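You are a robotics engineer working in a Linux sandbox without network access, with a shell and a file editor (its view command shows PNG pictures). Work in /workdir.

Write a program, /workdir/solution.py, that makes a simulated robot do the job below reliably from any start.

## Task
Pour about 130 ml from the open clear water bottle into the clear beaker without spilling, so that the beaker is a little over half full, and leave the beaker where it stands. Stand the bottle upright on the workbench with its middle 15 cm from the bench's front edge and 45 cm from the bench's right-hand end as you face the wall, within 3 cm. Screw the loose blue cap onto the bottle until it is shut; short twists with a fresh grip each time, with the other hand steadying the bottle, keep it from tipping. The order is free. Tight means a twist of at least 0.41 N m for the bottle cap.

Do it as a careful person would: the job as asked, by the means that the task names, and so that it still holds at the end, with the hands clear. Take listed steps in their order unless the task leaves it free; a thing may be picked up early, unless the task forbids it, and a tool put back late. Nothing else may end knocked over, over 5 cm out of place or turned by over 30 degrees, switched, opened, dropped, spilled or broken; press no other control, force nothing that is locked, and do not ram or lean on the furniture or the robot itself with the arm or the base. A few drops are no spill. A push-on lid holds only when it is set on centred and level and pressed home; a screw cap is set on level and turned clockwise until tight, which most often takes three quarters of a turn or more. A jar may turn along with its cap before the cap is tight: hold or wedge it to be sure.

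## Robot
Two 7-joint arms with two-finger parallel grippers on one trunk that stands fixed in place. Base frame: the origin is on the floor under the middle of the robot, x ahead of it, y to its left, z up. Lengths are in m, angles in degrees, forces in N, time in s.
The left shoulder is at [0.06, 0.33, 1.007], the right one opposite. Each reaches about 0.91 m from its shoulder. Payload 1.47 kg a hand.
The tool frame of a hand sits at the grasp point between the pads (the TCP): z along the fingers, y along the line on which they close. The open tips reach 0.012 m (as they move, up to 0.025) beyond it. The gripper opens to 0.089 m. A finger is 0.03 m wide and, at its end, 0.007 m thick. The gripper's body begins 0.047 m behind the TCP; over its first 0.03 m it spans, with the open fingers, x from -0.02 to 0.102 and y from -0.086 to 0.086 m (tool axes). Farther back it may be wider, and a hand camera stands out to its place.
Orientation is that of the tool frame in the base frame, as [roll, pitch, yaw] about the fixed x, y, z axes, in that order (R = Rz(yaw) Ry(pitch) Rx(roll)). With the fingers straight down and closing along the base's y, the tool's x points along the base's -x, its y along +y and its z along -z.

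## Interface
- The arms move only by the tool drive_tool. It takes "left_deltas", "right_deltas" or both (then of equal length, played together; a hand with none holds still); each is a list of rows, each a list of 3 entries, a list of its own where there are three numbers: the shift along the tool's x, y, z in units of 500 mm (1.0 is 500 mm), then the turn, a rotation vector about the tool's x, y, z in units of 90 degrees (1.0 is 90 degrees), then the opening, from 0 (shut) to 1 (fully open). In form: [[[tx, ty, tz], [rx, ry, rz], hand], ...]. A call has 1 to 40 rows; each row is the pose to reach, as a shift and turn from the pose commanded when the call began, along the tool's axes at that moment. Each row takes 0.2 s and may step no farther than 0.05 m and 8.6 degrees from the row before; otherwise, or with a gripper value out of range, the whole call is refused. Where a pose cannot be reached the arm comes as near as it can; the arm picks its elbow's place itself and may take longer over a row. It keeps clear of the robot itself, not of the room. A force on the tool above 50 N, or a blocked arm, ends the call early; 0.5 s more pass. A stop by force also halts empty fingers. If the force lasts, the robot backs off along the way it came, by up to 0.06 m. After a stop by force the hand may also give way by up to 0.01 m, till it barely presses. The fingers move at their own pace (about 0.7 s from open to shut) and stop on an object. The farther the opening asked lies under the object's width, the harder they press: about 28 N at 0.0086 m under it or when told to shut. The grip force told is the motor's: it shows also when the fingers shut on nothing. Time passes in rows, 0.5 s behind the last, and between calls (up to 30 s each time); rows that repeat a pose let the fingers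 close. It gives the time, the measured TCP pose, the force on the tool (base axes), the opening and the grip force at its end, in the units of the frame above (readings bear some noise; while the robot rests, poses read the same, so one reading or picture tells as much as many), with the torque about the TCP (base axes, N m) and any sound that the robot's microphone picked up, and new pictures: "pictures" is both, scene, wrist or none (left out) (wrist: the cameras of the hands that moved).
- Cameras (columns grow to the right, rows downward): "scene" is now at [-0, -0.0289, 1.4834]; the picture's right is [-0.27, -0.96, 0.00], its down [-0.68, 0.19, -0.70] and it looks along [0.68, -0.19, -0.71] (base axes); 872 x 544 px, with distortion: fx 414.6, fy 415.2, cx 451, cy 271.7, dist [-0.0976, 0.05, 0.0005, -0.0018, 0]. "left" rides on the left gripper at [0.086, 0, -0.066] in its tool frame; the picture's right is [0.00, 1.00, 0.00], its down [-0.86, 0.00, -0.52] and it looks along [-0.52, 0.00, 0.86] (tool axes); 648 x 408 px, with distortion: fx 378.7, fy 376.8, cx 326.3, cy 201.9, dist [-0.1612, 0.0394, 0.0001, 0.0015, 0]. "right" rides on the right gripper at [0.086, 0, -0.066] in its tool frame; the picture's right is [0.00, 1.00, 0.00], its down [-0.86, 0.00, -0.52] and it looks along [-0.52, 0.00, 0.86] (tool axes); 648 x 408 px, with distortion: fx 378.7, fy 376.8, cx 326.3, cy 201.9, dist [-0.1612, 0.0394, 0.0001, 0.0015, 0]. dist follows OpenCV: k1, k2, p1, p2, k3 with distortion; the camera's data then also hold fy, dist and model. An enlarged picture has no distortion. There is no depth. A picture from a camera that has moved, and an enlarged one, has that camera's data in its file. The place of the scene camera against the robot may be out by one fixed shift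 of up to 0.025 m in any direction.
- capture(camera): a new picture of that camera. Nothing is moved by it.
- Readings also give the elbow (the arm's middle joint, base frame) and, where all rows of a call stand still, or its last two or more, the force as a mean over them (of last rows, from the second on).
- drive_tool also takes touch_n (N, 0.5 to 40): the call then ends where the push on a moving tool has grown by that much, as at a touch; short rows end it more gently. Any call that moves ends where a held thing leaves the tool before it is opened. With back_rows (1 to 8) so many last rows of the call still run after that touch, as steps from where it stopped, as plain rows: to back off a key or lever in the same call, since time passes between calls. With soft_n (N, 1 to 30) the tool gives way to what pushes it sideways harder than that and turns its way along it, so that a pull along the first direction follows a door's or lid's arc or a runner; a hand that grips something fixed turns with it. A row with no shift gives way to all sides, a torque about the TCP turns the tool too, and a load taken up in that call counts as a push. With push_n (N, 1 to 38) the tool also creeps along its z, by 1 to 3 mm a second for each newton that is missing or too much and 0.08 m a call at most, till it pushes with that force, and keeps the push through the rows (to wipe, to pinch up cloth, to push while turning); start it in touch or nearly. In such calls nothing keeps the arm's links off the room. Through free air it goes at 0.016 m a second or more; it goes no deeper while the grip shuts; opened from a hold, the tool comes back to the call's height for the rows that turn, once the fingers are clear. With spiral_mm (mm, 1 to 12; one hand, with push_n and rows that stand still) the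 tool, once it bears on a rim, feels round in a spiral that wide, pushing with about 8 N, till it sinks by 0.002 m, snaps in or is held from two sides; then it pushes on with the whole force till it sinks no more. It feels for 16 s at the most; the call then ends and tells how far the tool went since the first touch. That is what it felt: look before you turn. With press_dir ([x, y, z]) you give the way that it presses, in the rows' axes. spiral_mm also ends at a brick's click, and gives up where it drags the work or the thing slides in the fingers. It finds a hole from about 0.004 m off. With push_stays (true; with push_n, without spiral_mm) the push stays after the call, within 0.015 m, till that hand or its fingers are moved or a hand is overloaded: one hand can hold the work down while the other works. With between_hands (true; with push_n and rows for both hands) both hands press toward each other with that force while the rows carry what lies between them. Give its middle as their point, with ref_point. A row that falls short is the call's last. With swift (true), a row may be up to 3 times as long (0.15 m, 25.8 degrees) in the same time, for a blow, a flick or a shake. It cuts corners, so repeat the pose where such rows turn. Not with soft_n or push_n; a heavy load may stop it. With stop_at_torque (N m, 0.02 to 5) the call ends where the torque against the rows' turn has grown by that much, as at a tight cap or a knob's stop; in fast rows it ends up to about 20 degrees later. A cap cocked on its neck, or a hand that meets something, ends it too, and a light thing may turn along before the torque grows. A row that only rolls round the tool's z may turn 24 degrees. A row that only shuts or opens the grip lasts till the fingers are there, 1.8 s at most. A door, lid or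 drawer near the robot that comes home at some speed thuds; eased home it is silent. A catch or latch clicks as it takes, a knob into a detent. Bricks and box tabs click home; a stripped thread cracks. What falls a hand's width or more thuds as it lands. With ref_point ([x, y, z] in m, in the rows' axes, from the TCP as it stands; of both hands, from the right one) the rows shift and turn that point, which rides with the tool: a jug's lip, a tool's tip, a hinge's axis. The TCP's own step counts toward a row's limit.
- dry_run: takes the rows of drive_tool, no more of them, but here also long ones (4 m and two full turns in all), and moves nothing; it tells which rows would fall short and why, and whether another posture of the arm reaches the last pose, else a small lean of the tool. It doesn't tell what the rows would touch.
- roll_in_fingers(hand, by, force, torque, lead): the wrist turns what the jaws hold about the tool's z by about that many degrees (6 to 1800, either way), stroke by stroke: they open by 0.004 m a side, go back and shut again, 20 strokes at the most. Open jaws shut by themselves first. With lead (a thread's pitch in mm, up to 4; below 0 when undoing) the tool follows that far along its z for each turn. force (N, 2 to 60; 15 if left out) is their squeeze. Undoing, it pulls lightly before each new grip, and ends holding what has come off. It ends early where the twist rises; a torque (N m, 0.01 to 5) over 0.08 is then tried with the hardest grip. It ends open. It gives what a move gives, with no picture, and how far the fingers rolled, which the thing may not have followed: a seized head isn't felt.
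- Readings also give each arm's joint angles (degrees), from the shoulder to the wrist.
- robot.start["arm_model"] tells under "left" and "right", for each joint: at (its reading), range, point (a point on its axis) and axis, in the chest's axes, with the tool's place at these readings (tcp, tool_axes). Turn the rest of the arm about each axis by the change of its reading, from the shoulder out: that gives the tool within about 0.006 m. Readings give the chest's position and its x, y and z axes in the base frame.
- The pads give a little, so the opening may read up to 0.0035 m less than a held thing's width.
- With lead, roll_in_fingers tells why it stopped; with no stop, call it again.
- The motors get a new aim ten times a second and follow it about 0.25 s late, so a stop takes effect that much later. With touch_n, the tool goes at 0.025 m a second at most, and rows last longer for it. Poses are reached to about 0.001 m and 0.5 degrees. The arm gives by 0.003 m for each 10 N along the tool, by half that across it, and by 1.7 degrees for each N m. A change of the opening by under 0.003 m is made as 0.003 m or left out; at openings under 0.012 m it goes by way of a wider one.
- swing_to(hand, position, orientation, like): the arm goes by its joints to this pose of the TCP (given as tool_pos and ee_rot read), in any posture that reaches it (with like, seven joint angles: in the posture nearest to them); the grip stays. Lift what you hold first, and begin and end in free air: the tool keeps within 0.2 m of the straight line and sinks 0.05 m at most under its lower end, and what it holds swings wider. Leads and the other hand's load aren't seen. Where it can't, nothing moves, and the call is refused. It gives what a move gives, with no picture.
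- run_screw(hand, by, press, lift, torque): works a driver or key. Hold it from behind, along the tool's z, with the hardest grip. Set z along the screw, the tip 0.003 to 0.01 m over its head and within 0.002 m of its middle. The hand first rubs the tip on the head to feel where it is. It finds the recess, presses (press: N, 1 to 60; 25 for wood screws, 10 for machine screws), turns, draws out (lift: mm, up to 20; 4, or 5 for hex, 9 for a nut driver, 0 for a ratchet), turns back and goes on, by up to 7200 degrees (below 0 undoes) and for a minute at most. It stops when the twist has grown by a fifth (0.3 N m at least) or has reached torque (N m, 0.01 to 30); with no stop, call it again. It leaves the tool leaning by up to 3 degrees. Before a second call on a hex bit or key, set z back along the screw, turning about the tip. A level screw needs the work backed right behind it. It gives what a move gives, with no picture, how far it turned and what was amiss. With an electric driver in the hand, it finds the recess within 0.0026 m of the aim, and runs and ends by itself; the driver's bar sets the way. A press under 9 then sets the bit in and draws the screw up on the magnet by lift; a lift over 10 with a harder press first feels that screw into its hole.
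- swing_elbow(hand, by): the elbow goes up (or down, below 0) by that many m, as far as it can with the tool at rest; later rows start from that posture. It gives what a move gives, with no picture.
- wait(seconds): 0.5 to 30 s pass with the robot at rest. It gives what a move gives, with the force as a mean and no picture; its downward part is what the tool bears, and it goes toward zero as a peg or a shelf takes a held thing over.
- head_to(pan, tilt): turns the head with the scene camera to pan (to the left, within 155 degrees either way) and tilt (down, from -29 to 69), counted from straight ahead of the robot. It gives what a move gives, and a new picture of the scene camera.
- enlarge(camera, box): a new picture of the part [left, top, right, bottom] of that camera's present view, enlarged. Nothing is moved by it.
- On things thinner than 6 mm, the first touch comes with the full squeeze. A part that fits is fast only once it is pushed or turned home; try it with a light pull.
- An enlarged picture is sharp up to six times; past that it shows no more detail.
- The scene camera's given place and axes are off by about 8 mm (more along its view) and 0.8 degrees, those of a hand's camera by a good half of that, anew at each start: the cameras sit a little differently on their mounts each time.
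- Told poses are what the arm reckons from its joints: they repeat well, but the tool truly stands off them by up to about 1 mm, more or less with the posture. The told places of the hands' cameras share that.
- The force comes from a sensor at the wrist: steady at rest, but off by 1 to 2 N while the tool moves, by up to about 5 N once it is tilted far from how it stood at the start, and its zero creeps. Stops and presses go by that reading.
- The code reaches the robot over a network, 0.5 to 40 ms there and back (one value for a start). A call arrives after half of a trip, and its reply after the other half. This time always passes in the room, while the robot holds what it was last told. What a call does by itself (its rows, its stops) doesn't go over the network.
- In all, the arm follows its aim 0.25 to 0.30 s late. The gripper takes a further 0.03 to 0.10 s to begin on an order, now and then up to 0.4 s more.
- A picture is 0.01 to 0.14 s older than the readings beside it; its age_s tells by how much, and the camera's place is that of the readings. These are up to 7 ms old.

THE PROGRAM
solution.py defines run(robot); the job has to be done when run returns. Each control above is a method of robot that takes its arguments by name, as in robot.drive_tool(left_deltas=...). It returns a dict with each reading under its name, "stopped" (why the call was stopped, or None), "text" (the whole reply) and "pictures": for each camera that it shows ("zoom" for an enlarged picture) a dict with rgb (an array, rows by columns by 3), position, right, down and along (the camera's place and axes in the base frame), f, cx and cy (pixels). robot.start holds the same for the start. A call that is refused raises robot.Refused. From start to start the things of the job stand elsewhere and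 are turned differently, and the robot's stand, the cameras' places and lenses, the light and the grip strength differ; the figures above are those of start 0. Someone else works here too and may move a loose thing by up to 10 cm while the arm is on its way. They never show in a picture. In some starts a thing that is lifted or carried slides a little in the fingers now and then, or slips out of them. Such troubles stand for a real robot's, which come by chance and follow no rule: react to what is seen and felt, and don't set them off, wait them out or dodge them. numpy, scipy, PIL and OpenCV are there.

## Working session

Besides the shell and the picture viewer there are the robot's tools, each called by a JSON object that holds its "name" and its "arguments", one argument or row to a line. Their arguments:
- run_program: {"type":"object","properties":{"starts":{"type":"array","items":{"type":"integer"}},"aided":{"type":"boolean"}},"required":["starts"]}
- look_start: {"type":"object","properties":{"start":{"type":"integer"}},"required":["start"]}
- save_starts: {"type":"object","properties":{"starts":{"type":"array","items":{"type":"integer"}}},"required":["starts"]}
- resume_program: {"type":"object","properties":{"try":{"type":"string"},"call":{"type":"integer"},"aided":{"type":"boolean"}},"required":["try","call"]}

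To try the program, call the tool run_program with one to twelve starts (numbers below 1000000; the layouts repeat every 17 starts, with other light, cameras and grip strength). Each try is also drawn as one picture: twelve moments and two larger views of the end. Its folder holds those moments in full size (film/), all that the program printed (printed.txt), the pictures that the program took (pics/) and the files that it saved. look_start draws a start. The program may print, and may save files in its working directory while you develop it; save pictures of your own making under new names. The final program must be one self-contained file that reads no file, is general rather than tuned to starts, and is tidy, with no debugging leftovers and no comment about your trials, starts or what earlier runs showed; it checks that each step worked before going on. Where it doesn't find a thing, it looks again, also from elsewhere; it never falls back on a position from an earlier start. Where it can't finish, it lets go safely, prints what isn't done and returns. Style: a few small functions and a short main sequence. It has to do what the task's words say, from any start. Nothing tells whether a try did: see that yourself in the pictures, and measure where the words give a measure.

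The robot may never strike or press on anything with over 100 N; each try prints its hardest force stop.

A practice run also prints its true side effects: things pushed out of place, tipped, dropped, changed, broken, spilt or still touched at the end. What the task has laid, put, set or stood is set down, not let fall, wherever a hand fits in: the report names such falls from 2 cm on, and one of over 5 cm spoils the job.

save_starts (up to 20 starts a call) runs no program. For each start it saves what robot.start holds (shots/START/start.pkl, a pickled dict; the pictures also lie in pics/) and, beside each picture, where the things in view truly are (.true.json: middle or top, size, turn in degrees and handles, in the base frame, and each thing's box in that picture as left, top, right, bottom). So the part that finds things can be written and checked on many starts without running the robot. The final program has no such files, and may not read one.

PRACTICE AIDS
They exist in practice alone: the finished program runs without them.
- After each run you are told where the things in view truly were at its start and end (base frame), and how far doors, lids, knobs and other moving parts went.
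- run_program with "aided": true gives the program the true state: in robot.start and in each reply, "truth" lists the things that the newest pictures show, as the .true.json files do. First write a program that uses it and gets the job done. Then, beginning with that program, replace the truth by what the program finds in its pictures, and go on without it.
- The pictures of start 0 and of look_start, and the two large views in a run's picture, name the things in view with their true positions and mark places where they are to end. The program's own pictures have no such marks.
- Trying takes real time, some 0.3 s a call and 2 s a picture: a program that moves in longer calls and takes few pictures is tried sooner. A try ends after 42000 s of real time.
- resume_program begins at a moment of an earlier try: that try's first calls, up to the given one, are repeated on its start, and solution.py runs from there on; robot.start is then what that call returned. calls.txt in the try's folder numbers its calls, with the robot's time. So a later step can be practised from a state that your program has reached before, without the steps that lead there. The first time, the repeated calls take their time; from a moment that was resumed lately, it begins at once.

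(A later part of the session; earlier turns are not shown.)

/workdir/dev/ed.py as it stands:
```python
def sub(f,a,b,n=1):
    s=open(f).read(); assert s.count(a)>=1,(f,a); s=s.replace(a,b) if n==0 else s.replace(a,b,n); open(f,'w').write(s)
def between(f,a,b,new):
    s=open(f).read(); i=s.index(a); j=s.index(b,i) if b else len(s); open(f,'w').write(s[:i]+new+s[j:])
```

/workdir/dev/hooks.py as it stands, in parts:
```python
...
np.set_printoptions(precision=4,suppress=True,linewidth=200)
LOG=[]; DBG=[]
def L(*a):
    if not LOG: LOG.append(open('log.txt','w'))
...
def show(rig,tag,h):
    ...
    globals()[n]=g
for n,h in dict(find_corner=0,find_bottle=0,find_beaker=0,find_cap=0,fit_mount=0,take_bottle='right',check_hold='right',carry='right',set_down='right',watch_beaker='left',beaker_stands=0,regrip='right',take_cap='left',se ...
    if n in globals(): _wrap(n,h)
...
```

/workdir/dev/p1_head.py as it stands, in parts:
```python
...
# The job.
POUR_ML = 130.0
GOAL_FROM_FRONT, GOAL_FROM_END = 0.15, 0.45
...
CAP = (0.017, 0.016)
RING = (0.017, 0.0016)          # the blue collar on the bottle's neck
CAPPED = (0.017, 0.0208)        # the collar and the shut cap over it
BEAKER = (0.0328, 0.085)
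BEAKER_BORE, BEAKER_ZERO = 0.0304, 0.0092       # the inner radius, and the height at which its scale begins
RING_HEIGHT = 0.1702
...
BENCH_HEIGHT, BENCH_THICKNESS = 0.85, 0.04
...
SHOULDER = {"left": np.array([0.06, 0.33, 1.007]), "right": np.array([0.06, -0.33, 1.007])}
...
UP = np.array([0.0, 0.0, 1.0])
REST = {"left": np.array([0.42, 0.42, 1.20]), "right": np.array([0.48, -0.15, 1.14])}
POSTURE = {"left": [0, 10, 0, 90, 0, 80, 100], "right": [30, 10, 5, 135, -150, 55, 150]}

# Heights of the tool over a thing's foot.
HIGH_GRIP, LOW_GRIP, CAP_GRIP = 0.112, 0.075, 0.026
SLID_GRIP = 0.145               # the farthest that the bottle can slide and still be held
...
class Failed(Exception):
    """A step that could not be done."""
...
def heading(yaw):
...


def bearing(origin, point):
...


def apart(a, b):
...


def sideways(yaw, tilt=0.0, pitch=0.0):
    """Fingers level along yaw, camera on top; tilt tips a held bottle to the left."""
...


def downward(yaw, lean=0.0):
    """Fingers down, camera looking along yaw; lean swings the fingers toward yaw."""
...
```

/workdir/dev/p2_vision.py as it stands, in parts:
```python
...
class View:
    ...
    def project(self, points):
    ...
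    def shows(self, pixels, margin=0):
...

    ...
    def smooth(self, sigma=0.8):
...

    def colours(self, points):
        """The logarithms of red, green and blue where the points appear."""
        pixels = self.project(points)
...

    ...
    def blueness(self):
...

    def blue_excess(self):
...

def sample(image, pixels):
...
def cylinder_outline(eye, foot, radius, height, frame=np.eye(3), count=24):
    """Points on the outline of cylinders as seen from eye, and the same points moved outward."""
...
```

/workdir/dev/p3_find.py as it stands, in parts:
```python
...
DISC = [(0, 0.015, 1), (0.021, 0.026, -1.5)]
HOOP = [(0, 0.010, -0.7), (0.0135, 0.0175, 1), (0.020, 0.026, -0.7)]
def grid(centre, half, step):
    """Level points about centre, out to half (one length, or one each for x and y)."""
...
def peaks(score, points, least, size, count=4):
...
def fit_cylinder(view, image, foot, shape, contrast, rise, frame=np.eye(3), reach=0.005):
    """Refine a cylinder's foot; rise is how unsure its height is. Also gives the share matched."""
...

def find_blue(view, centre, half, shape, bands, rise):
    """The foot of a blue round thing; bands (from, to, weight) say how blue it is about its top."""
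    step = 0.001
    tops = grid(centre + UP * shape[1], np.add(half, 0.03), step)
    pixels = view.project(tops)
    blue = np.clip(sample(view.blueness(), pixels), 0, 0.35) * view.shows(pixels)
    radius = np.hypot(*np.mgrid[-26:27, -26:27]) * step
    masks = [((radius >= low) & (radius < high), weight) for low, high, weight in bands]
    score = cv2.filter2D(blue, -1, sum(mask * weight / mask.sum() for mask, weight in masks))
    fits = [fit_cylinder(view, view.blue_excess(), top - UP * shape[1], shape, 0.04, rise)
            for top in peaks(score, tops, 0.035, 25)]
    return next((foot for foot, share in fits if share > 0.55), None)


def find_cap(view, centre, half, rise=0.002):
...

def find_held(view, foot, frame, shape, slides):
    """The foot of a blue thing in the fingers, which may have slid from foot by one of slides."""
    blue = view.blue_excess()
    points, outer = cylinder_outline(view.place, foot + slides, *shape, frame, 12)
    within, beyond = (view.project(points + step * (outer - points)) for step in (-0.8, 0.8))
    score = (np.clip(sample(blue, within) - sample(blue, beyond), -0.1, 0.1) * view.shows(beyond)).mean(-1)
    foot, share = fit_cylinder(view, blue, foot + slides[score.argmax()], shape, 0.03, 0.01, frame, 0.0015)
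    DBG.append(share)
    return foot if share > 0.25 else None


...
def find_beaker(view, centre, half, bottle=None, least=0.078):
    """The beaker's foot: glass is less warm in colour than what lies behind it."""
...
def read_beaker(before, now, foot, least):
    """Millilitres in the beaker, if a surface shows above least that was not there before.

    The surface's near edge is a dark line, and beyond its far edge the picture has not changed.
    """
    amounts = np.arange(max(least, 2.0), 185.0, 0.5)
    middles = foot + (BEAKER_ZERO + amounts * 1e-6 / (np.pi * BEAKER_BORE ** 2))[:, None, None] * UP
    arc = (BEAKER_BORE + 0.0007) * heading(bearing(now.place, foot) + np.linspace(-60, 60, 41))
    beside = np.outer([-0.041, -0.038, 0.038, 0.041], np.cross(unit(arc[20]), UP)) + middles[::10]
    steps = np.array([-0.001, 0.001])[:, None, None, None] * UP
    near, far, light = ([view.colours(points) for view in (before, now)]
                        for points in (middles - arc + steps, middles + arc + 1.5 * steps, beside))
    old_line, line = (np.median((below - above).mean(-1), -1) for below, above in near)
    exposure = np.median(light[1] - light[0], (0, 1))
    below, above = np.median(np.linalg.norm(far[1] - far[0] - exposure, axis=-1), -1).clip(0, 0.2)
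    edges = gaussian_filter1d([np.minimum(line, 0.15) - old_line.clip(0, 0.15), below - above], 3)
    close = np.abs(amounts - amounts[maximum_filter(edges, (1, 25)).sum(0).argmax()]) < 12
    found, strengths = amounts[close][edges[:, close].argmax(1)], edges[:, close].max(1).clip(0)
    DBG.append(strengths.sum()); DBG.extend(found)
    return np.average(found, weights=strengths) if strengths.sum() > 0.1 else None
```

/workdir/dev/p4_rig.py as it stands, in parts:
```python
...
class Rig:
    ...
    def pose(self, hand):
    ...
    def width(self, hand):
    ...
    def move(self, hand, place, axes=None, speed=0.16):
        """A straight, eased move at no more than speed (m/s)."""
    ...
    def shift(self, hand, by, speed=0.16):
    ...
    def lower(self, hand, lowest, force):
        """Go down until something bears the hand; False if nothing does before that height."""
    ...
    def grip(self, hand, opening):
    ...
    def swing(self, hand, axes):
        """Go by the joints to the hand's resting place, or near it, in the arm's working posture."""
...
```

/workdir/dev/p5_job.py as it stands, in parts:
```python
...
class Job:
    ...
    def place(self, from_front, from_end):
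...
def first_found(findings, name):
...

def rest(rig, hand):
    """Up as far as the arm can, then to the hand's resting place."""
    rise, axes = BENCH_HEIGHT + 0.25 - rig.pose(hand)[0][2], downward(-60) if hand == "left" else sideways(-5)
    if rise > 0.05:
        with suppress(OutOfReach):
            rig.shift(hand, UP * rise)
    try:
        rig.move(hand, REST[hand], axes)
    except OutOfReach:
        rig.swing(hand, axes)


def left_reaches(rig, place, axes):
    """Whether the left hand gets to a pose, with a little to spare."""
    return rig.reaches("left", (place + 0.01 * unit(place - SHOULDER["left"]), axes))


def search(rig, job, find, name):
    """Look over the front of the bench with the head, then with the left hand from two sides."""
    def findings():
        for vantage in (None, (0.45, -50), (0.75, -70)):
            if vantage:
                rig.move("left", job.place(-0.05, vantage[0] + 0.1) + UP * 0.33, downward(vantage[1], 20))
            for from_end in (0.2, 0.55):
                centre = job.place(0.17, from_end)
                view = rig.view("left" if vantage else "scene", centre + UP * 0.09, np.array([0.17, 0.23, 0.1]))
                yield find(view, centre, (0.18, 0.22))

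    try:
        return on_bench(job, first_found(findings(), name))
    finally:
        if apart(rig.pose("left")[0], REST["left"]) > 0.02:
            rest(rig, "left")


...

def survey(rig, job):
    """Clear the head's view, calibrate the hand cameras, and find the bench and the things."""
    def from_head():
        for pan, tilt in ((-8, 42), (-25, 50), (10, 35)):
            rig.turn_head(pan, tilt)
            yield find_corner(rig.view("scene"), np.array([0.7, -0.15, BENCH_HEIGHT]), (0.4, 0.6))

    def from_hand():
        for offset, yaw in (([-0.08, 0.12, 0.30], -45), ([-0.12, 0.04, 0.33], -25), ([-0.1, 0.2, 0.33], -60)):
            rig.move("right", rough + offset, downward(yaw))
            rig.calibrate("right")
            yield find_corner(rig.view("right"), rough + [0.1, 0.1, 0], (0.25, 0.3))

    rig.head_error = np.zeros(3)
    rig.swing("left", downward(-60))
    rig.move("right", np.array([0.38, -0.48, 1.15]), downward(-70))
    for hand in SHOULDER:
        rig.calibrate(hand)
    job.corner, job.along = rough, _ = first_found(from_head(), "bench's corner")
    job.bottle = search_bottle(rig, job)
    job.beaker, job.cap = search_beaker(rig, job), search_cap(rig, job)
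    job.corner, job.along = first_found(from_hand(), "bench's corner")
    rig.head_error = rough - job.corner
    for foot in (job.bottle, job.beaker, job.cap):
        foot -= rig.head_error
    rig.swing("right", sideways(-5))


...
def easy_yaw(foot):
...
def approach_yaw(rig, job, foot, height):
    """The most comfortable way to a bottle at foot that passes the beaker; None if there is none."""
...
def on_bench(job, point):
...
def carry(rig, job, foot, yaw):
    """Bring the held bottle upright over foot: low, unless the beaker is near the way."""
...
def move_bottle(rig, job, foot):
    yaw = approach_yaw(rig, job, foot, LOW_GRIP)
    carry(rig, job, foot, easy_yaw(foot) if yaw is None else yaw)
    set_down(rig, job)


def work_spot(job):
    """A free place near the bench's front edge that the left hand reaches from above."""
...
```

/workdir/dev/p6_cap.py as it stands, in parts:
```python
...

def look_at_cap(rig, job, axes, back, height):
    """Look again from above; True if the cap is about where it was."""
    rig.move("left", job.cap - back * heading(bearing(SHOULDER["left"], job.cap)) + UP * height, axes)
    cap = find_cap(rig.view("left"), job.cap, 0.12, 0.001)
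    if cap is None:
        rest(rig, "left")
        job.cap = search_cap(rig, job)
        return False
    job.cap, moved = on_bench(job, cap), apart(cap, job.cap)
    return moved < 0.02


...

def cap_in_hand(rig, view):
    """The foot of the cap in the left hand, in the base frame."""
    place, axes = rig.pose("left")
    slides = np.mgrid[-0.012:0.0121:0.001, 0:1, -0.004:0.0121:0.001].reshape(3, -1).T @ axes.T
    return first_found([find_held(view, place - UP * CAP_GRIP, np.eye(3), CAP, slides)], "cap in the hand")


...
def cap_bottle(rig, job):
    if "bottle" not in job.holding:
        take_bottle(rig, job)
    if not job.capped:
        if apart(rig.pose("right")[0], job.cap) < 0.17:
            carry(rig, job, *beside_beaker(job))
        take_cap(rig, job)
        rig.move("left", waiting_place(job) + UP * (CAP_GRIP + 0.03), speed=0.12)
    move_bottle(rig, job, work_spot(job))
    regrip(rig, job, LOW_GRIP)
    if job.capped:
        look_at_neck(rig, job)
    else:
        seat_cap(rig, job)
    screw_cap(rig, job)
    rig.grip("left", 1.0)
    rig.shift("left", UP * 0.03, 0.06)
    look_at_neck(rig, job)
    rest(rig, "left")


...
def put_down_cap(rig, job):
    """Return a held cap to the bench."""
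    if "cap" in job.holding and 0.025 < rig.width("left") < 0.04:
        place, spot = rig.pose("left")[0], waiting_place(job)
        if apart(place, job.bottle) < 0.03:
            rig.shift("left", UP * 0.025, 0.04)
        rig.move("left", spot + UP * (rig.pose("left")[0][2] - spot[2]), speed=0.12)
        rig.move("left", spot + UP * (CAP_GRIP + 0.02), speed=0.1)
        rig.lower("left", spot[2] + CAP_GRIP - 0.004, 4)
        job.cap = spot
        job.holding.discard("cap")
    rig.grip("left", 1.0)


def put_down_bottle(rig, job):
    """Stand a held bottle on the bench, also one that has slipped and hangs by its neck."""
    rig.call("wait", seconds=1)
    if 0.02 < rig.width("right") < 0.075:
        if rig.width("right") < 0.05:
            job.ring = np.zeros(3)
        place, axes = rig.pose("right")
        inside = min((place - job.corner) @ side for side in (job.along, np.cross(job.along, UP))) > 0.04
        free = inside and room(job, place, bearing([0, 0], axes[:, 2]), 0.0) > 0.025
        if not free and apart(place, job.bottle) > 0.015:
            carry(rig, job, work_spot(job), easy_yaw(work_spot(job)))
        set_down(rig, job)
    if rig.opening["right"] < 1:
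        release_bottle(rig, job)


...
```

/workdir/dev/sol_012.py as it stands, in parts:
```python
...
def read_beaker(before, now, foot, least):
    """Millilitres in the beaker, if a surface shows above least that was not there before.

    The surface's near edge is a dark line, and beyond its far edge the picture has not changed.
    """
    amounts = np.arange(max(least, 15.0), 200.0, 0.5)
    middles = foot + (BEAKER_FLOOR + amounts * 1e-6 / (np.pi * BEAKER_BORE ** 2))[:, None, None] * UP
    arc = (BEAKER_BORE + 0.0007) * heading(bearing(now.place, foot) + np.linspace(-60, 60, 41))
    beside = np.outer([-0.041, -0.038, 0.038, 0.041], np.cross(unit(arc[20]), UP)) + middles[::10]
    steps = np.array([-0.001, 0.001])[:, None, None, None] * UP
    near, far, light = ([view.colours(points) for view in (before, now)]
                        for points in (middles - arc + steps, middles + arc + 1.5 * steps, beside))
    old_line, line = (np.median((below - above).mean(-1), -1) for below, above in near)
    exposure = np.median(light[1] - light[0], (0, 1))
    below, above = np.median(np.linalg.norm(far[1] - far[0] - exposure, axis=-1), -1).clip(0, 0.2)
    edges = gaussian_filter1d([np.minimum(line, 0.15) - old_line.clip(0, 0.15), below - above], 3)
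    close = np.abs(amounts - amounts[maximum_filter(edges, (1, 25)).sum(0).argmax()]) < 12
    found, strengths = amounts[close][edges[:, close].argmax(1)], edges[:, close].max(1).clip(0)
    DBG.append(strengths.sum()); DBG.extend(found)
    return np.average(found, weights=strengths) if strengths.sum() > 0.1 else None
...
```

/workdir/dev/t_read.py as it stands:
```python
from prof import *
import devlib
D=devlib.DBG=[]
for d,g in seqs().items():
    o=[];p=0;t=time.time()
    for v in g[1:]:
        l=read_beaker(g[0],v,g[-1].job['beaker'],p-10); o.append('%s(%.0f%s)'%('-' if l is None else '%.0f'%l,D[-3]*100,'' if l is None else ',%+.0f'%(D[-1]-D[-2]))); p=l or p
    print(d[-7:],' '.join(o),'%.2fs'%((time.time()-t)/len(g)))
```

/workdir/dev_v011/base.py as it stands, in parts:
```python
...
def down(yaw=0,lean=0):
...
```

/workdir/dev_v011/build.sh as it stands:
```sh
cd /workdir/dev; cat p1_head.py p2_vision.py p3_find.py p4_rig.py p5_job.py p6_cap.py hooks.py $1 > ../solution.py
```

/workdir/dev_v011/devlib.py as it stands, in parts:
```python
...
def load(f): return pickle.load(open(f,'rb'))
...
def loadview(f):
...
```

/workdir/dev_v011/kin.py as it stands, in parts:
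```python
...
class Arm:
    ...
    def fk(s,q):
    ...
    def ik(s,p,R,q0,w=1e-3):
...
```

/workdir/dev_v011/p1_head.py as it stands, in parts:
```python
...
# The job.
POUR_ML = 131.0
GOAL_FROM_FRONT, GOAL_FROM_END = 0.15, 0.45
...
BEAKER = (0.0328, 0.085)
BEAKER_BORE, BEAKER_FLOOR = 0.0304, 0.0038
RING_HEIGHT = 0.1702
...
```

```bash
cd /workdir/dev; python3 - <<'EOF'
from ed import *
sub('p1_head.py','BEAKER_BORE, BEAKER_FLOOR = 0.0304, 0.0038','BEAKER_BORE, BEAKER_ZERO = 0.0304, 0.0092       # the inner radius, and the height at which its scale begins')
sub('p3_find.py','BEAKER_FLOOR','BEAKER_ZERO',0)
sub('p3_find.py','np.arange(max(least, 15.0), 200.0, 0.5)','np.arange(max(least, 2.0), 185.0, 0.5)')
sub('p1_head.py','POUR_ML = 131.0','POUR_ML = 130.0')
EOF
sed -i 's/BEAKER_FLOOR/BEAKER_ZERO/g' prof.py unwrap.py; sh build.sh; grep -c 'BEAKER_AT' ../solution.py; python3 t_read.py | cut -c1-330 | sed 's/-([0-9]) //g'
cat > t_reach.py <<'EOF'
from devlib import *
from kin import Arm
st=load('/workdir/shots/0/start.pkl'); A=Arm(st,'left')
for spot in ([.63,.39,.87],[.66,.39,.87]):
  for yaw in (-140,-170,-200,-230,-260):
    q=np.array(POSTURE['left'],float); o=[]
    for y in np.linspace(-60,yaw,8): q,e=A.ik(np.array(spot)+[0,0,.05],downward(y),q)
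    for lean in (12,25,0,-20,-40,-60):
        q,e=A.ik(np.array(spot),downward(yaw,lean),q)
        if lean in(25,-60): o.append((lean,round(e,2),q.round().astype(int).tolist(),A.fk(q)[2][5].round(2).tolist()))
    print(spot[0],yaw,o)
EOF
python3 t_reach.py
```

```text
0
start17 12(11,-7) 23(21,-4) 34(29,-5) 54(23,-2) 69(31,+0) 83(31,-2) 93(29,+2) 96(30,+5) 104(29,+0) 108(28,+2) 110(27,+1) 113(23,+14) 121(26,-0) 124(27,+2) 0.03s
start18 8(12,-14) 6(15,-15) 17(20,+4) 28(25,-10) 45(30,-1) 64(29,-5) 76(29,-8) 86(24,-4) 95(27,-6) 116(30,-2) 132(31,-2) 147(32,-6) 162(32,-2) 171(33,-3) 181(32,-1) 0.03s
start20 30(19,+6) 33(15,+8) 40(27,+2) 47(28,+7) 59(26,+4) 73(27,+6) 84(28,+9) 91(30,+9) 96(28,+8) 101(29,+9) 103(29,+8) 106(29,+10) 109(30,+12) 110(25,+5) 0.03s
start21 6(17,-11) 11(31,+3) 24(19,-7) 40(30,-2) 54(23,-4) 75(24,+3) 87(27,+0) 97(24,+0) 104(25,+4) 108(19,+4) 113(26,+2) 118(23,+4) 119(23,+0) 122(23,+2) 126(24,+2) 130(23,+4) 131(23,+6) 132(15,+0) 139(22,+12) 140(27,+3) 140(27,+2) 144(30,+4) 146(28,+4) 0.03s
start22 5(15,-8) 15(21,-4) 30(22,-2) 49(28,+1) 66(27,+0) 81(31,+4) 92(30,+4) 95(29,+10) 102(29,+4) 109(30,+4) 111(29,+4) 0.03s
start24 20(21,-7) 29(25,-3) 46(21,-14) 66(26,-0) 79(31,+3) 92(31,+4) 99(32,+0) 104(30,+4) 110(31,+5) 112(28,+2) 0.03s
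start25 47(24,-10) 115(25,-3) 0.02s
start25 54(24,+0) 105(28,+10) 121(18,+9) 0.03s
0.63 -140 [(25, np.float64(0.0), [-17, 45, 10, 67, 6, 90, 30], [0.64, 0.45, 1.12]), (-60, np.float64(0.0), [7, 16, -4, 127, -110, 38, 140], [0.46, 0.31, 1.04])]
0.63 -170 [(25, np.float64(0.0), [-12, 50, 10, 58, -5, 97, 6], [0.66, 0.4, 1.13]), (-60, np.float64(0.0), [-47, 18, 41, 129, -161, 25, 153], [0.45, 0.39, 1.05])]
0.63 -200 [(25, np.float64(0.0), [-8, 47, 10, 63, -15, 94, -17], [0.66, 0.36, 1.12]), (-60, np.float64(0.0), [-79, 51, 66, 140, -9, -26, -52], [0.39, 0.42, 0.95])]
0.63 -230 [(25, np.float64(0.0), [-7, 39, 12, 78, -26, 83, -39], [0.63, 0.32, 1.12]), (-60, np.float64(0.0), [-66, 33, 50, 119, 63, 37, -127], [0.46, 0.5, 1.03])]
0.63 -260 [(25, np.float64(0.0), [-10, 30, 16, 94, -35, 68, -59], [0.58, 0.31, 1.11]), (-60, np.float64(0.0), [-60, 49, 45, 94, 29, 66, -118], [0.53, 0.57, 1.02])]
0.66 -140 [(25, np.float64(0.0), [-16, 55, 12, 50, 4, 97, 32], [0.67, 0.45, 1.12]), (-60, np.float64(0.0), [9, 21, -7, 121, -107, 36, 138], [0.49, 0.31, 1.04])]
0.66 -170 [(25, np.float64(0.01), [-9, 68, 9, 26, -6, 112, 6], [0.69, 0.4, 1.13]), (-60, np.float64(0.0), [12, 30, -17, 136, 3, -44, 9], [0.41, 0.36, 0.93])]
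0.66 -200 [(25, np.float64(0.0), [-6, 59, 11, 43, -17, 103, -19], [0.69, 0.35, 1.12]), (-60, np.float64(0.0), [-73, 51, 62, 134, -12, -24, -47], [0.42, 0.42, 0.95])]
0.66 -230 [(25, np.float64(0.0), [-7, 47, 14, 65, -28, 88, -40], [0.66, 0.32, 1.12]), (-60, np.float64(0.0), [-76, 52, 66, 116, 31, 23, -106], [0.47, 0.5, 1.01])]
0.66 -260 [(25, np.float64(0.0), [-11, 37, 19, 85, -37, 72, -59], [0.61, 0.31, 1.11]), (-60, np.float64(0.0), [-60, 57, 51, 86, 19, 65, -111], [0.56, 0.57, 1.02])]
```

```bash
cd /workdir/dev; cat > t_inv.py <<'EOF'
from devlib import *
import devlib
D=devlib.DBG=[]
o=[]
for f in sorted(glob.glob('/workdir/runs/0*_start*/*left_look_at_cap.pkl')):
    v=loadview(f); c=find_cap(v,v.job['cap'],.12,.001)
    if c is None: continue
    ring=heading(bearing(v.place,c)+np.linspace(-110,110,45)); top=c+UP*CAP[1]
    lum=np.log(v.smooth()[...,2]+8)
    prof=[np.median(sample(lum,v.project(top+r*ring))-sample(lum,v.project(top+.0152*ring))) for r in (.0125,.0115,.0105,.009)]
    pts=c+UP*.008+np.concatenate([r*heading(np.arange(0,360,20)) for r in (.003,.007,.011,.014)])
    b=sample(v.blueness(),v.project(pts))
    print(f.split('/')[-2][1:],f.split('/')[-1][:3],np.round(prof,2),'blue p10 %.2f'%np.percentile(b,10))
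EOF
python3 t_inv.py
```

```text
09_start25 028 [0.06 0.05 0.05 0.05] blue p10 0.36
09_start25 029 [0.02 0.02 0.03 0.03] blue p10 0.39
09_start25 035 [0.05 0.06 0.06 0.05] blue p10 0.36
09_start25 036 [0.02 0.03 0.03 0.04] blue p10 0.39
11_start17 055 [0.05 0.05 0.04 0.05] blue p10 0.40
11_start17 056 [0.01 0.01 0.01 0.02] blue p10 0.41
11_start18 115 [0.03 0.03 0.03 0.03] blue p10 0.39
11_start18 116 [0.02 0.02 0.02 0.03] blue p10 0.40
11_start20 062 [0.04 0.04 0.04 0.04] blue p10 0.38
11_start20 063 [0.02 0.02 0.02 0.03] blue p10 0.41
11_start22 045 [0.02 0.02 0.02 0.02] blue p10 0.36
11_start22 046 [0.01 0.02 0.02 0.02] blue p10 0.39
12_start35 052 [0.05 0.05 0.05 0.04] blue p10 0.39
12_start35 053 [0.06 0.06 0.05 0.06] blue p10 0.38
12_start35 054 [0.02 0.02 0.02 0.03] blue p10 0.40
12_start38 047 [0.03 0.03 0.03 0.03] blue p10 0.38
12_start38 048 [0.01 0.02 0.01 0.01] blue p10 0.38
12_start41 049 [0.06 0.06 0.06 0.06] blue p10 0.36
12_start41 050 [0.06 0.06 0.06 0.07] blue p10 0.37
12_start41 051 [0.02 0.02 0.03 0.03] blue p10 0.40
12_start43 049 [0.04 0.04 0.04 0.04] blue p10 0.38
12_start43 050 [0.01 0.01 0.01 0.02] blue p10 0.40
12_start47 049 [0.06 0.06 0.05 0.06] blue p10 0.38
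12_start47 050 [0.02 0.02 0.02 0.02] blue p10 0.39
12_start48 049 [0.03 0.03 0.03 0.03] blue p10 0.36
12_start48 050 [ 0.01 -0.    0.    0.  ] blue p10 0.37
12_start48 055 [-0.57 -0.61 -0.64 -0.67] blue p10 0.36
12_start48 056 [-0.48 -0.51 -0.53 -0.54] blue p10 0.38
12_start48 062 [-0.61 -0.65 -0.67 -0.68] blue p10 0.33
12_start48 063 [-0.49 -0.51 -0.52 -0.54] blue p10 0.38
12_start48 069 [-0.59 -0.63 -0.66 -0.66] blue p10 0.33
12_start48 070 [-0.48 -0.51 -0.53 -0.54] blue p10 0.38
12_start48 085 [0.02 0.03 0.02 0.02] blue p10 0.34
12_start48 086 [0.01 0.02 0.02 0.03] blue p10 0.38
```

```bash
cd /workdir/dev; python3 - <<'EOF'
from ed import *
between('p3_find.py','def find_blue','def find_held','''def blue_tops(view, centre, half, bands):
    """Likely middles of blue rounds at centre's height; bands (from, to, weight) say how blue they are."""
    step = 0.001
    tops = grid(centre, np.add(half, 0.03), step)
    pixels = view.project(tops)
    blue = np.clip(sample(view.blueness(), pixels), 0, 0.35) * view.shows(pixels)
    radius = np.hypot(*np.mgrid[-26:27, -26:27]) * step
    masks = [((radius >= low) & (radius < high), weight) for low, high, weight in bands]
    score = cv2.filter2D(blue, -1, sum(mask * weight / mask.sum() for mask, weight in masks))
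    return peaks(score, tops, 0.035, 25)


def find_bottle(view, centre, half, rise=0.002, capped=False):
    """The bottle's foot, from its blue collar or its cap."""
    shape, bands = (CAPPED, DISC) if capped else (RING, HOOP)
    for top in blue_tops(view, centre + UP * (RING_HEIGHT + shape[1]), half, bands):
        ring, share = fit_cylinder(view, view.blue_excess(), top - UP * shape[1], shape, 0.04, rise)
        if share > 0.55:
            return ring - UP * RING_HEIGHT
    return None


def fit_cap(view, blue, spot, axis, rise):
    """How well a cap with that axis fits at about spot, and the point under its middle."""
    height = CAP[1] / 2 if axis[2] else CAP[0]
    frame = np.eye(3) if axis[2] else np.column_stack([UP, np.cross(axis, UP), axis])
    middle = spot + (view.place - spot) * (height - CAP[1] / 2) / (view.place - spot)[2]
    foot, share = fit_cylinder(view, blue, middle - axis * CAP[1] / 2, CAP, 0.04, rise, frame)
    middle = foot + axis * CAP[1] / 2
    outline = cylinder_outline(view.place, foot, *CAP, frame)[0]
    inside = middle + np.array([0.1, 0.45, 0.8])[:, None, None] * (outline - middle)
    return share * np.mean(sample(view.blueness(), view.project(inside)) > 0.15) ** 2, middle - UP * height, axis


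def find_cap(view, centre, half, rise):
    """The point under the cap's middle, and its axis: up, down if it lies open side up, or level."""
    blue = view.blue_excess()
    for spot in blue_tops(view, centre + UP * CAP[1] / 2, half, DISC):
        fits = [fit_cap(view, blue, spot, UP, rise)]
        if 0.1 < fits[0][0] < 0.85:
            fits += [fit_cap(view, blue, spot, axis, rise) for axis in heading(np.arange(0.0, 180, 15))]
        share, foot, axis = max(fits, key=lambda fit: fit[0])
        DBG.append(share)
        if share > 0.6:
            circle = heading(bearing(view.place, foot) + np.linspace(-110, 110, 45))
            inner, rim = (view.colours(foot + UP * CAP[1] + radius * circle)[:, 2] for radius in (0.011, 0.0152))
            return foot, -UP if axis[2] and np.median(inner - rim) < -0.2 else axis
    return None


''')
between('p5_job.py','def rest(','def left_reaches','''def move_left(rig, place, axes, speed=0.16):
    """Move the left hand, taking a wide turn by way of the middle of its wrist's range."""
    start, start_axes = rig.pose("left")
    if Rotation.from_matrix(start_axes.T @ axes).magnitude() > np.radians(140):
        rig.move("left", (start + place) / 2, downward(-170), speed)
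    rig.move("left", place, axes, speed)


def rest(rig, hand):
    """Up as far as the arm can, then to the hand's resting place."""
    rise, axes = BENCH_HEIGHT + 0.25 - rig.pose(hand)[0][2], downward(-60) if hand == "left" else sideways(-5)
    if rise > 0.05:
        with suppress(OutOfReach):
            rig.shift(hand, UP * rise)
    try:
        if hand == "left":
            move_left(rig, REST[hand], axes)
        else:
            rig.move(hand, REST[hand], axes)
    except OutOfReach:
        rig.swing(hand, axes)


''')
between('p5_job.py','def search(rig','def survey','''def search(rig, job, find, name, stretches=(0.2, 0.55)):
    """Look over stretches of the bench's front with the head, then with the left hand from two sides."""
    def findings():
        for vantage in (None, (0.55, -50), (0.9, -80)):
            if vantage:
                rig.move("left", job.place(-0.05, vantage[0]) + UP * 0.33, downward(vantage[1], 20))
            for from_end in stretches:
                centre = job.place(0.17, from_end)
                view = rig.view("left" if vantage else "scene", centre + UP * 0.09, np.array([0.17, 0.23, 0.1]))
                yield find(view, centre, (0.18, 0.22))

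    try:
        return first_found(findings(), name)
    finally:
        if apart(rig.pose("left")[0], REST["left"]) > 0.02:
            rest(rig, "left")


def search_bottle(rig, job):
    return on_bench(job, search(rig, job, lambda *where: find_bottle(*where, 0.006, job.capped), "bottle"))


def search_beaker(rig, job):
    return on_bench(job, search(rig, job, lambda *where: find_beaker(*where, job.bottle), "beaker"))


def search_cap(rig, job):
    return on_bench(job, search(rig, job, lambda *where: find_cap(*where, 0.006), "cap", (0.55, 0.9, 0.2))[0])


''')
sub('p5_job.py','''    yaw = approach_yaw(rig, job, foot, LOW_GRIP)
    carry(rig, job, foot, easy_yaw(foot) if yaw is None else yaw)
''','''    if apart(rig.pose("right")[0], foot) > 0.008:
        yaw = approach_yaw(rig, job, foot, LOW_GRIP)
        carry(rig, job, foot, easy_yaw(foot) if yaw is None else yaw)
''')
between('p6_cap.py','def look_at_cap','def cap_in_hand','''def look_at_cap(rig, job, axes):
    """Look again from above, and from closer; the cap's axis, or None if it is not where it was."""
    for back, height in ((0.05, 0.14), (0.0, 0.06)):
        move_left(rig, job.cap - back * heading(bearing(SHOULDER["left"], job.cap)) + UP * height, axes)
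        seen = find_cap(rig.view("left"), job.cap, 0.12, 0.001)
        if seen is None:
            rest(rig, "left")
            job.cap = search_cap(rig, job)
            return None
        job.cap, moved = on_bench(job, seen[0]), apart(seen[0], job.cap)
        if moved > 0.02:
            return None
    return seen[1]


def grip_cap(rig, job, place, axes):
    """Come down from above onto the cap, and lift it a little."""
    rig.opening["left"] = 0.7
    move_left(rig, place + UP * 0.03, axes, 0.08)
    rig.move("left", place, speed=0.05)
    rig.grip("left", 0.0)
    if not 0.029 < rig.width("left") < 0.038:
        raise Failed("the cap was not between the fingers")
    job.holding.add("cap")
    rig.shift("left", UP * 0.025, 0.06)


def release_cap(rig, job, spot):
    """Lower the cap by feel onto the bench at spot, and open the fingers."""
    rig.lower("left", spot[2] + 0.012, 3)
    job.cap = spot
    job.holding.discard("cap")
    rig.grip("left", 0.7)
    rig.shift("left", UP * 0.025, 0.06)


def turn_cap_over(rig, job, quarters):
    """Roll the cap over by quarter turns about the line on which the fingers close."""
    start, end = downward(TURNING_YAW, 25), downward(TURNING_YAW, -60)
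    for height, hold in [(CAP[1] / 2, [0.001, 0, 0.02]), (CAP[0], [-0.007, 0, 0.018])][-quarters:]:
        grip_cap(rig, job, job.cap + UP * height - start @ hold, start)
        rig.move("left", job.cap + UP * 0.03 - end @ hold, end)
        release_cap(rig, job, job.cap)
        ON_QUARTER(rig,job)
    rig.move("left", job.cap + UP * 0.08, downward(TURNING_YAW))


def take_cap(rig, job):
    """Grip the cap from straight above, once it lies within reach and open side down."""
    for _ in range(7):
        near = left_reaches(rig, job.cap + UP * 0.06, downward(-80))
        axes = downward(-80) if near else downward(bearing(SHOULDER["left"], job.cap) - 30, 22)
        rig.opening["left"] = 1.0
        axis = look_at_cap(rig, job, axes)
        if axis is None:
            continue
        if not axis[2]:
            axes = downward(bearing([0, 0], axis) % 180 - 360 if axis[0] < 0.5 and axis[0] < -0.5 else 0)
            axes = downward((bearing([0, 0], axis) + 60) % 180 - 240)
        grip_cap(rig, job, job.cap + UP * (0.008 if near else 0.01) - axes[:, 2] * (CAP_GRIP - 0.008), axes)
        if near and axis[2] > 0:
            return
        spot, turning = waiting_place(job), near or not axis[2]
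        move_left(rig, rig.pose("left")[0] + spot - job.cap, downward(TURNING_YAW) if turning else axes, 0.12)
        release_cap(rig, job, spot)
        if turning:
            turn_cap_over(rig, job, 2 if axis[2] else 1)
    raise Failed("the cap could not be picked up")


def waiting_place(job):
    """Where the cap waits for the bottle: to its left, as far onto the bench as the arm allows."""
    spot = work_spot(job) + 0.25 * job.along
    return spot + np.clip(0.6 - apart(spot, SHOULDER["left"]), 0, 0.08) * np.cross(job.along, UP)


''')
sub('p6_cap.py','''            axes = downward(bearing([0, 0], axis) % 180 - 360 if axis[0] < 0.5 and axis[0] < -0.5 else 0)
''','')
between('p6_cap.py','''        rig.move("left", spot + UP * (CAP_GRIP + 0.02), speed=0.1)''','def put_down_bottle','''        rig.move("left", spot + UP * (CAP_GRIP + 0.025), speed=0.1)
        release_cap(rig, job, spot)
    rig.grip("left", 1.0)


''')
sub('p6_cap.py','''        rig.move("left", waiting_place(job) + UP * (CAP_GRIP + 0.03), speed=0.12)''','''        rig.move("left", waiting_place(job) + UP * (CAP_GRIP + 0.025), speed=0.12)''')
sub('p1_head.py','''
# Heights of the tool''','''TURNING_YAW = -255              # the left hand's yaw while it turns the cap over

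# Heights of the tool''')
sub('hooks.py','LOG=[]; DBG=[]','LOG=[]; DBG=[]\ndef ON_QUARTER(rig,job): show(rig,"quarter","left")')
sub('hooks.py',"take_cap='left',","take_cap='left',grip_cap='left',release_cap='left',")
EOF
sed -i 's/find_cap(v,v.job\[.cap.\],.12,.001)/find_cap(v,v.job["cap"],.12,.001)/' t_inv.py
cat > t_cap.py <<'EOF'
from devlib import *
import devlib
D=devlib.DBG=[]
o=[]
for f in sorted(glob.glob('/workdir/runs/01[12]_start*/*left_look_at_cap.pkl')):
    v=loadview(f); D.clear(); c=find_cap(v,v.job['cap'],.12,.001)
    o.append('%s:%s %s %s'%(f.split('/')[-2][-2:],f.split('/')[-1][:3],np.round(D,2).tolist(),c and c[1][2]))
print('; '.join(o)); o=[]
for f in sorted(glob.glob('/workdir/runs/012_start48/*findings.pkl')+glob.glob('/workdir/runs/01[12]_start*/005*findings.pkl')):
    v=loadview(f); D.clear(); t=time.time(); c=find_cap(v,v.args[0]-UP*.09,(.18,.22),.006)
    o.append('%s:%s %s %s %.1fs'%(f.split('/')[-2][-2:],f.split('/')[-1][:3],np.round(D,2).tolist(),c and (c[0][:2].round(2).tolist(),c[1].round(1).tolist()),time.time()-t))
print('\n'.join(o))
EOF
python3 t_cap.py; awk '$2>138 && $2<166' ../runs/012_start48/calls.txt | tr '\n' ';'
```

```text
17:055 [1.0] 1.0; 17:056 [1.0] 1.0; 18:115 [1.0] 1.0; 18:116 [1.0] 1.0; 20:062 [1.0] 1.0; 20:063 [1.0] 1.0; 22:045 [1.0] 1.0; 22:046 [1.0] 1.0; 35:052 [1.0] 1.0; 35:053 [1.0] 1.0; 35:054 [1.0] 1.0; 38:047 [1.0] 1.0; 38:048 [1.0] 1.0; 41:049 [1.0] 1.0; 41:050 [1.0] 1.0; 41:051 [1.0] 1.0; 43:049 [1.0] 1.0; 43:050 [1.0] 1.0; 47:049 [1.0] 1.0; 47:050 [1.0] 1.0; 48:049 [1.0] 1.0; 48:050 [1.0] 1.0; 48:055 [1.0] -1.0; 48:056 [1.0] -1.0; 48:062 [1.0] -1.0; 48:063 [1.0] -1.0; 48:069 [1.0] -1.0; 48:070 [1.0] -1.0; 48:077 [] None; 48:082 [] None; 48:085 [1.0] 1.0; 48:086 [1.0] 1.0
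17:005 [1.0] ([0.69, 0.26], [0.0, 0.0, 1.0]) 0.1s
18:005 [1.0] ([0.65, 0.22], [0.0, 0.0, 1.0]) 0.1s
20:005 [1.0] ([0.68, 0.2], [0.0, 0.0, 1.0]) 0.1s
21:005 [1.0] ([0.73, 0.27], [0.0, 0.0, 1.0]) 0.1s
22:005 [1.0] ([0.65, 0.25], [0.0, 0.0, 1.0]) 0.1s
24:005 [1.0] ([0.76, 0.3], [0.0, 0.0, 1.0]) 0.1s
35:005 [1.0] ([0.65, 0.16], [0.0, 0.0, 1.0]) 0.1s
38:005 [1.0] ([0.75, 0.27], [0.0, 0.0, 1.0]) 0.1s
41:005 [1.0] ([0.76, 0.29], [0.0, 0.0, 1.0]) 0.1s
43:005 [1.0] ([0.65, 0.23], [0.0, 0.0, 1.0]) 0.1s
47:005 [1.0] ([0.69, 0.24], [0.0, 0.0, 1.0]) 0.1s
48:002 [0.02, 0.0, 0.0, 0.01] None 0.3s
48:003 [0.02, 0.0, 0.0, 0.01] None 0.3s
48:004 [0.02, 0.0, 0.0, 0.01] None 0.3s
48:005 [1.0] ([0.65, 0.29], [0.0, 0.0, 1.0]) 0.1s
48:005 [1.0] ([0.65, 0.29], [0.0, 0.0, 1.0]) 0.1s
48:051 [0.03, 0.0] None 0.1s
48:052 [1.0] ([0.61, 0.35], [-0.0, -0.0, -1.0]) 0.1s
48:071 [0.02, 0.0] None 0.2s
48:072 [0.98] ([0.63, 0.41], [0.0, 0.0, 1.0]) 0.1s
48:073 [0.0, 0.01, 0.01, 0.0] None 0.3s
48:074 [0.03, 0.02, 0.01, 0.01] None 0.2s
48:078 [0.02, 0.0] None 0.1s
48:079 [0.98] ([0.63, 0.41], [0.0, 0.0, 1.0]) 0.1s
48:080 [0.0, 0.01, 0.0, 0.01] None 0.3s
48:081 [0.02, 0.03, 0.0, 0.01] None 0.3s
48:083 [0.03, 0.0] None 0.1s
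48:084 [0.98] ([0.63, 0.41], [0.0, 0.0, 1.0]) 0.1s
115 139.2 s drive_tool;116 140.8 s drive_tool;117 142.4 s drive_tool;118 145.1 s drive_tool;119 145.1 s enlarge;120 145.2 s enlarge;121 146.9 s wait;122 147.8 s drive_tool;123 149.2 s drive_tool;124 151.3 s drive_tool;125 153.0 s drive_tool;126 156.7 s drive_tool;127 160.2 s drive_tool;128 160.2 s capture;129 160.7 s dry_run;130 162.2 s drive_tool;131 162.2 s capture;132 164.6 s drive_tool;133 165.9 s drive_tool;
```

```bash
cd /workdir/dev; ls; wc -l p*_*.py hooks.py; cat build.sh; cat p1_head.py
```

```text
base.py
build.sh
bundle.py
devlib.py
ed.py
fin.py
fingers_dev.py
hooks.py
kin.py
mont.py
mounts.json
p1_head.py
p2_vision.py
p3_find.py
p4_rig.py
p5_job.py
p6_cap.py
prof.py
s_survey.py
s_test.py
seq.py
sol_012.py
sumlog.py
t_bk.py
t_bk2.py
t_bk3.py
t_cap.py
t_find.py
t_hold.py
t_inv.py
t_mount.py
t_reach.py
t_read.py
t_scale.py
t_st.py
truth.py
unwrap.py
x_dump.py
   92 p1_head.py
  151 p2_vision.py
  195 p3_find.py
  125 p4_rig.py
  354 p5_job.py
  240 p6_cap.py
   62 hooks.py
 1219 total
cd /workdir/dev; cat p1_head.py p2_vision.py p3_find.py p4_rig.py p5_job.py p6_cap.py hooks.py $1 > ../solution.py
"""Pour water from the bottle into the beaker, cap the bottle and stand it at its place.

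The right hand holds the bottle from the side. The left hand watches the pour and handles the cap.
Lengths are in metres, angles in degrees, volumes in millilitres.
"""
import warnings
from contextlib import suppress

import cv2
import numpy as np
from scipy.ndimage import gaussian_filter1d, label, map_coordinates, maximum_filter
from scipy.optimize import least_squares
from scipy.spatial.transform import Rotation

warnings.filterwarnings("ignore", message="Gimbal lock")

# The job.
POUR_ML = 130.0
GOAL_FROM_FRONT, GOAL_FROM_END = 0.15, 0.45
TWIST = 0.58                    # N m
LEAST_TURN = 150                # a cap that is tight sooner than this sits askew

# The things, as (radius, height) of upright cylinders.
CAP = (0.017, 0.016)
RING = (0.017, 0.0016)          # the blue collar on the bottle's neck
CAPPED = (0.017, 0.0208)        # the collar and the shut cap over it
BEAKER = (0.0328, 0.085)
BEAKER_BORE, BEAKER_ZERO = 0.0304, 0.0092       # the inner radius, and the height at which its scale begins
RING_HEIGHT = 0.1702
BOTTLE_HEIGHT = 0.188
BOTTLE_PROFILE = ([0.0, 0.008, 0.127, 0.166, 0.169, 0.188], [0.027, 0.033, 0.033, 0.015, 0.0135, 0.0135])
FIRST_TILT, DRY_TILT = 71.0, 90.0       # water begins to run somewhere between these
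ML_PER_DEGREE = 18.5
BENCH_HEIGHT, BENCH_THICKNESS = 0.85, 0.04

# The robot.
SHOULDER = {"left": np.array([0.06, 0.33, 1.007]), "right": np.array([0.06, -0.33, 1.007])}
FULL_OPENING = 0.0887
CAMERA_PLACE = np.array([0.0862, 0.0, -0.0663])
CAMERA_AXES = np.array([[0.0, -0.8555, -0.5178], [1.0, 0.0, 0.0], [0.0, -0.5178, 0.8555]])
UP = np.array([0.0, 0.0, 1.0])
REST = {"left": np.array([0.42, 0.42, 1.20]), "right": np.array([0.48, -0.15, 1.14])}
POSTURE = {"left": [0, 10, 0, 90, 0, 80, 100], "right": [30, 10, 5, 135, -150, 55, 150]}
TURNING_YAW = -255              # the left hand's yaw while it turns the cap over

# Heights of the tool over a thing's foot.
HIGH_GRIP, LOW_GRIP, CAP_GRIP = 0.112, 0.075, 0.026
SLID_GRIP = 0.145               # the farthest that the bottle can slide and still be held
OVER_BEAKER = SLID_GRIP + BEAKER[1] + 0.01


class Failed(Exception):
    """A step that could not be done."""


class OutOfReach(Failed):
    """A hand came only near the pose that it was sent to."""


# ---------------------------------------------------------------- geometry

def turn(vector):
    return Rotation.from_rotvec(vector, degrees=True).as_matrix()


def unit(vector):
    return vector / np.linalg.norm(vector, axis=-1, keepdims=True)


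def heading(yaw):
    return np.stack([np.cos(np.radians(yaw)), np.sin(np.radians(yaw)), np.zeros_like(yaw)], -1)


def bearing(origin, point):
    return np.degrees(np.arctan2(point[1] - origin[1], point[0] - origin[0]))


def apart(a, b):
    return np.linalg.norm((np.asarray(a) - b)[..., :2], axis=-1)


def sideways(yaw, tilt=0.0, pitch=0.0):
    """Fingers level along yaw, camera on top; tilt tips a held bottle to the left."""
    level = np.array([[0.0, 0.0, 1.0], [0.0, -1.0, 0.0], [1.0, 0.0, 0.0]])
    return turn(UP * yaw) @ turn([0, pitch, 0]) @ level @ turn(UP * -tilt)


def downward(yaw, lean=0.0):
    """Fingers down, camera looking along yaw; lean swings the fingers toward yaw."""
    return turn(UP * yaw) @ turn([0, -lean, 0]) @ np.diag([-1.0, 1.0, -1.0])
```

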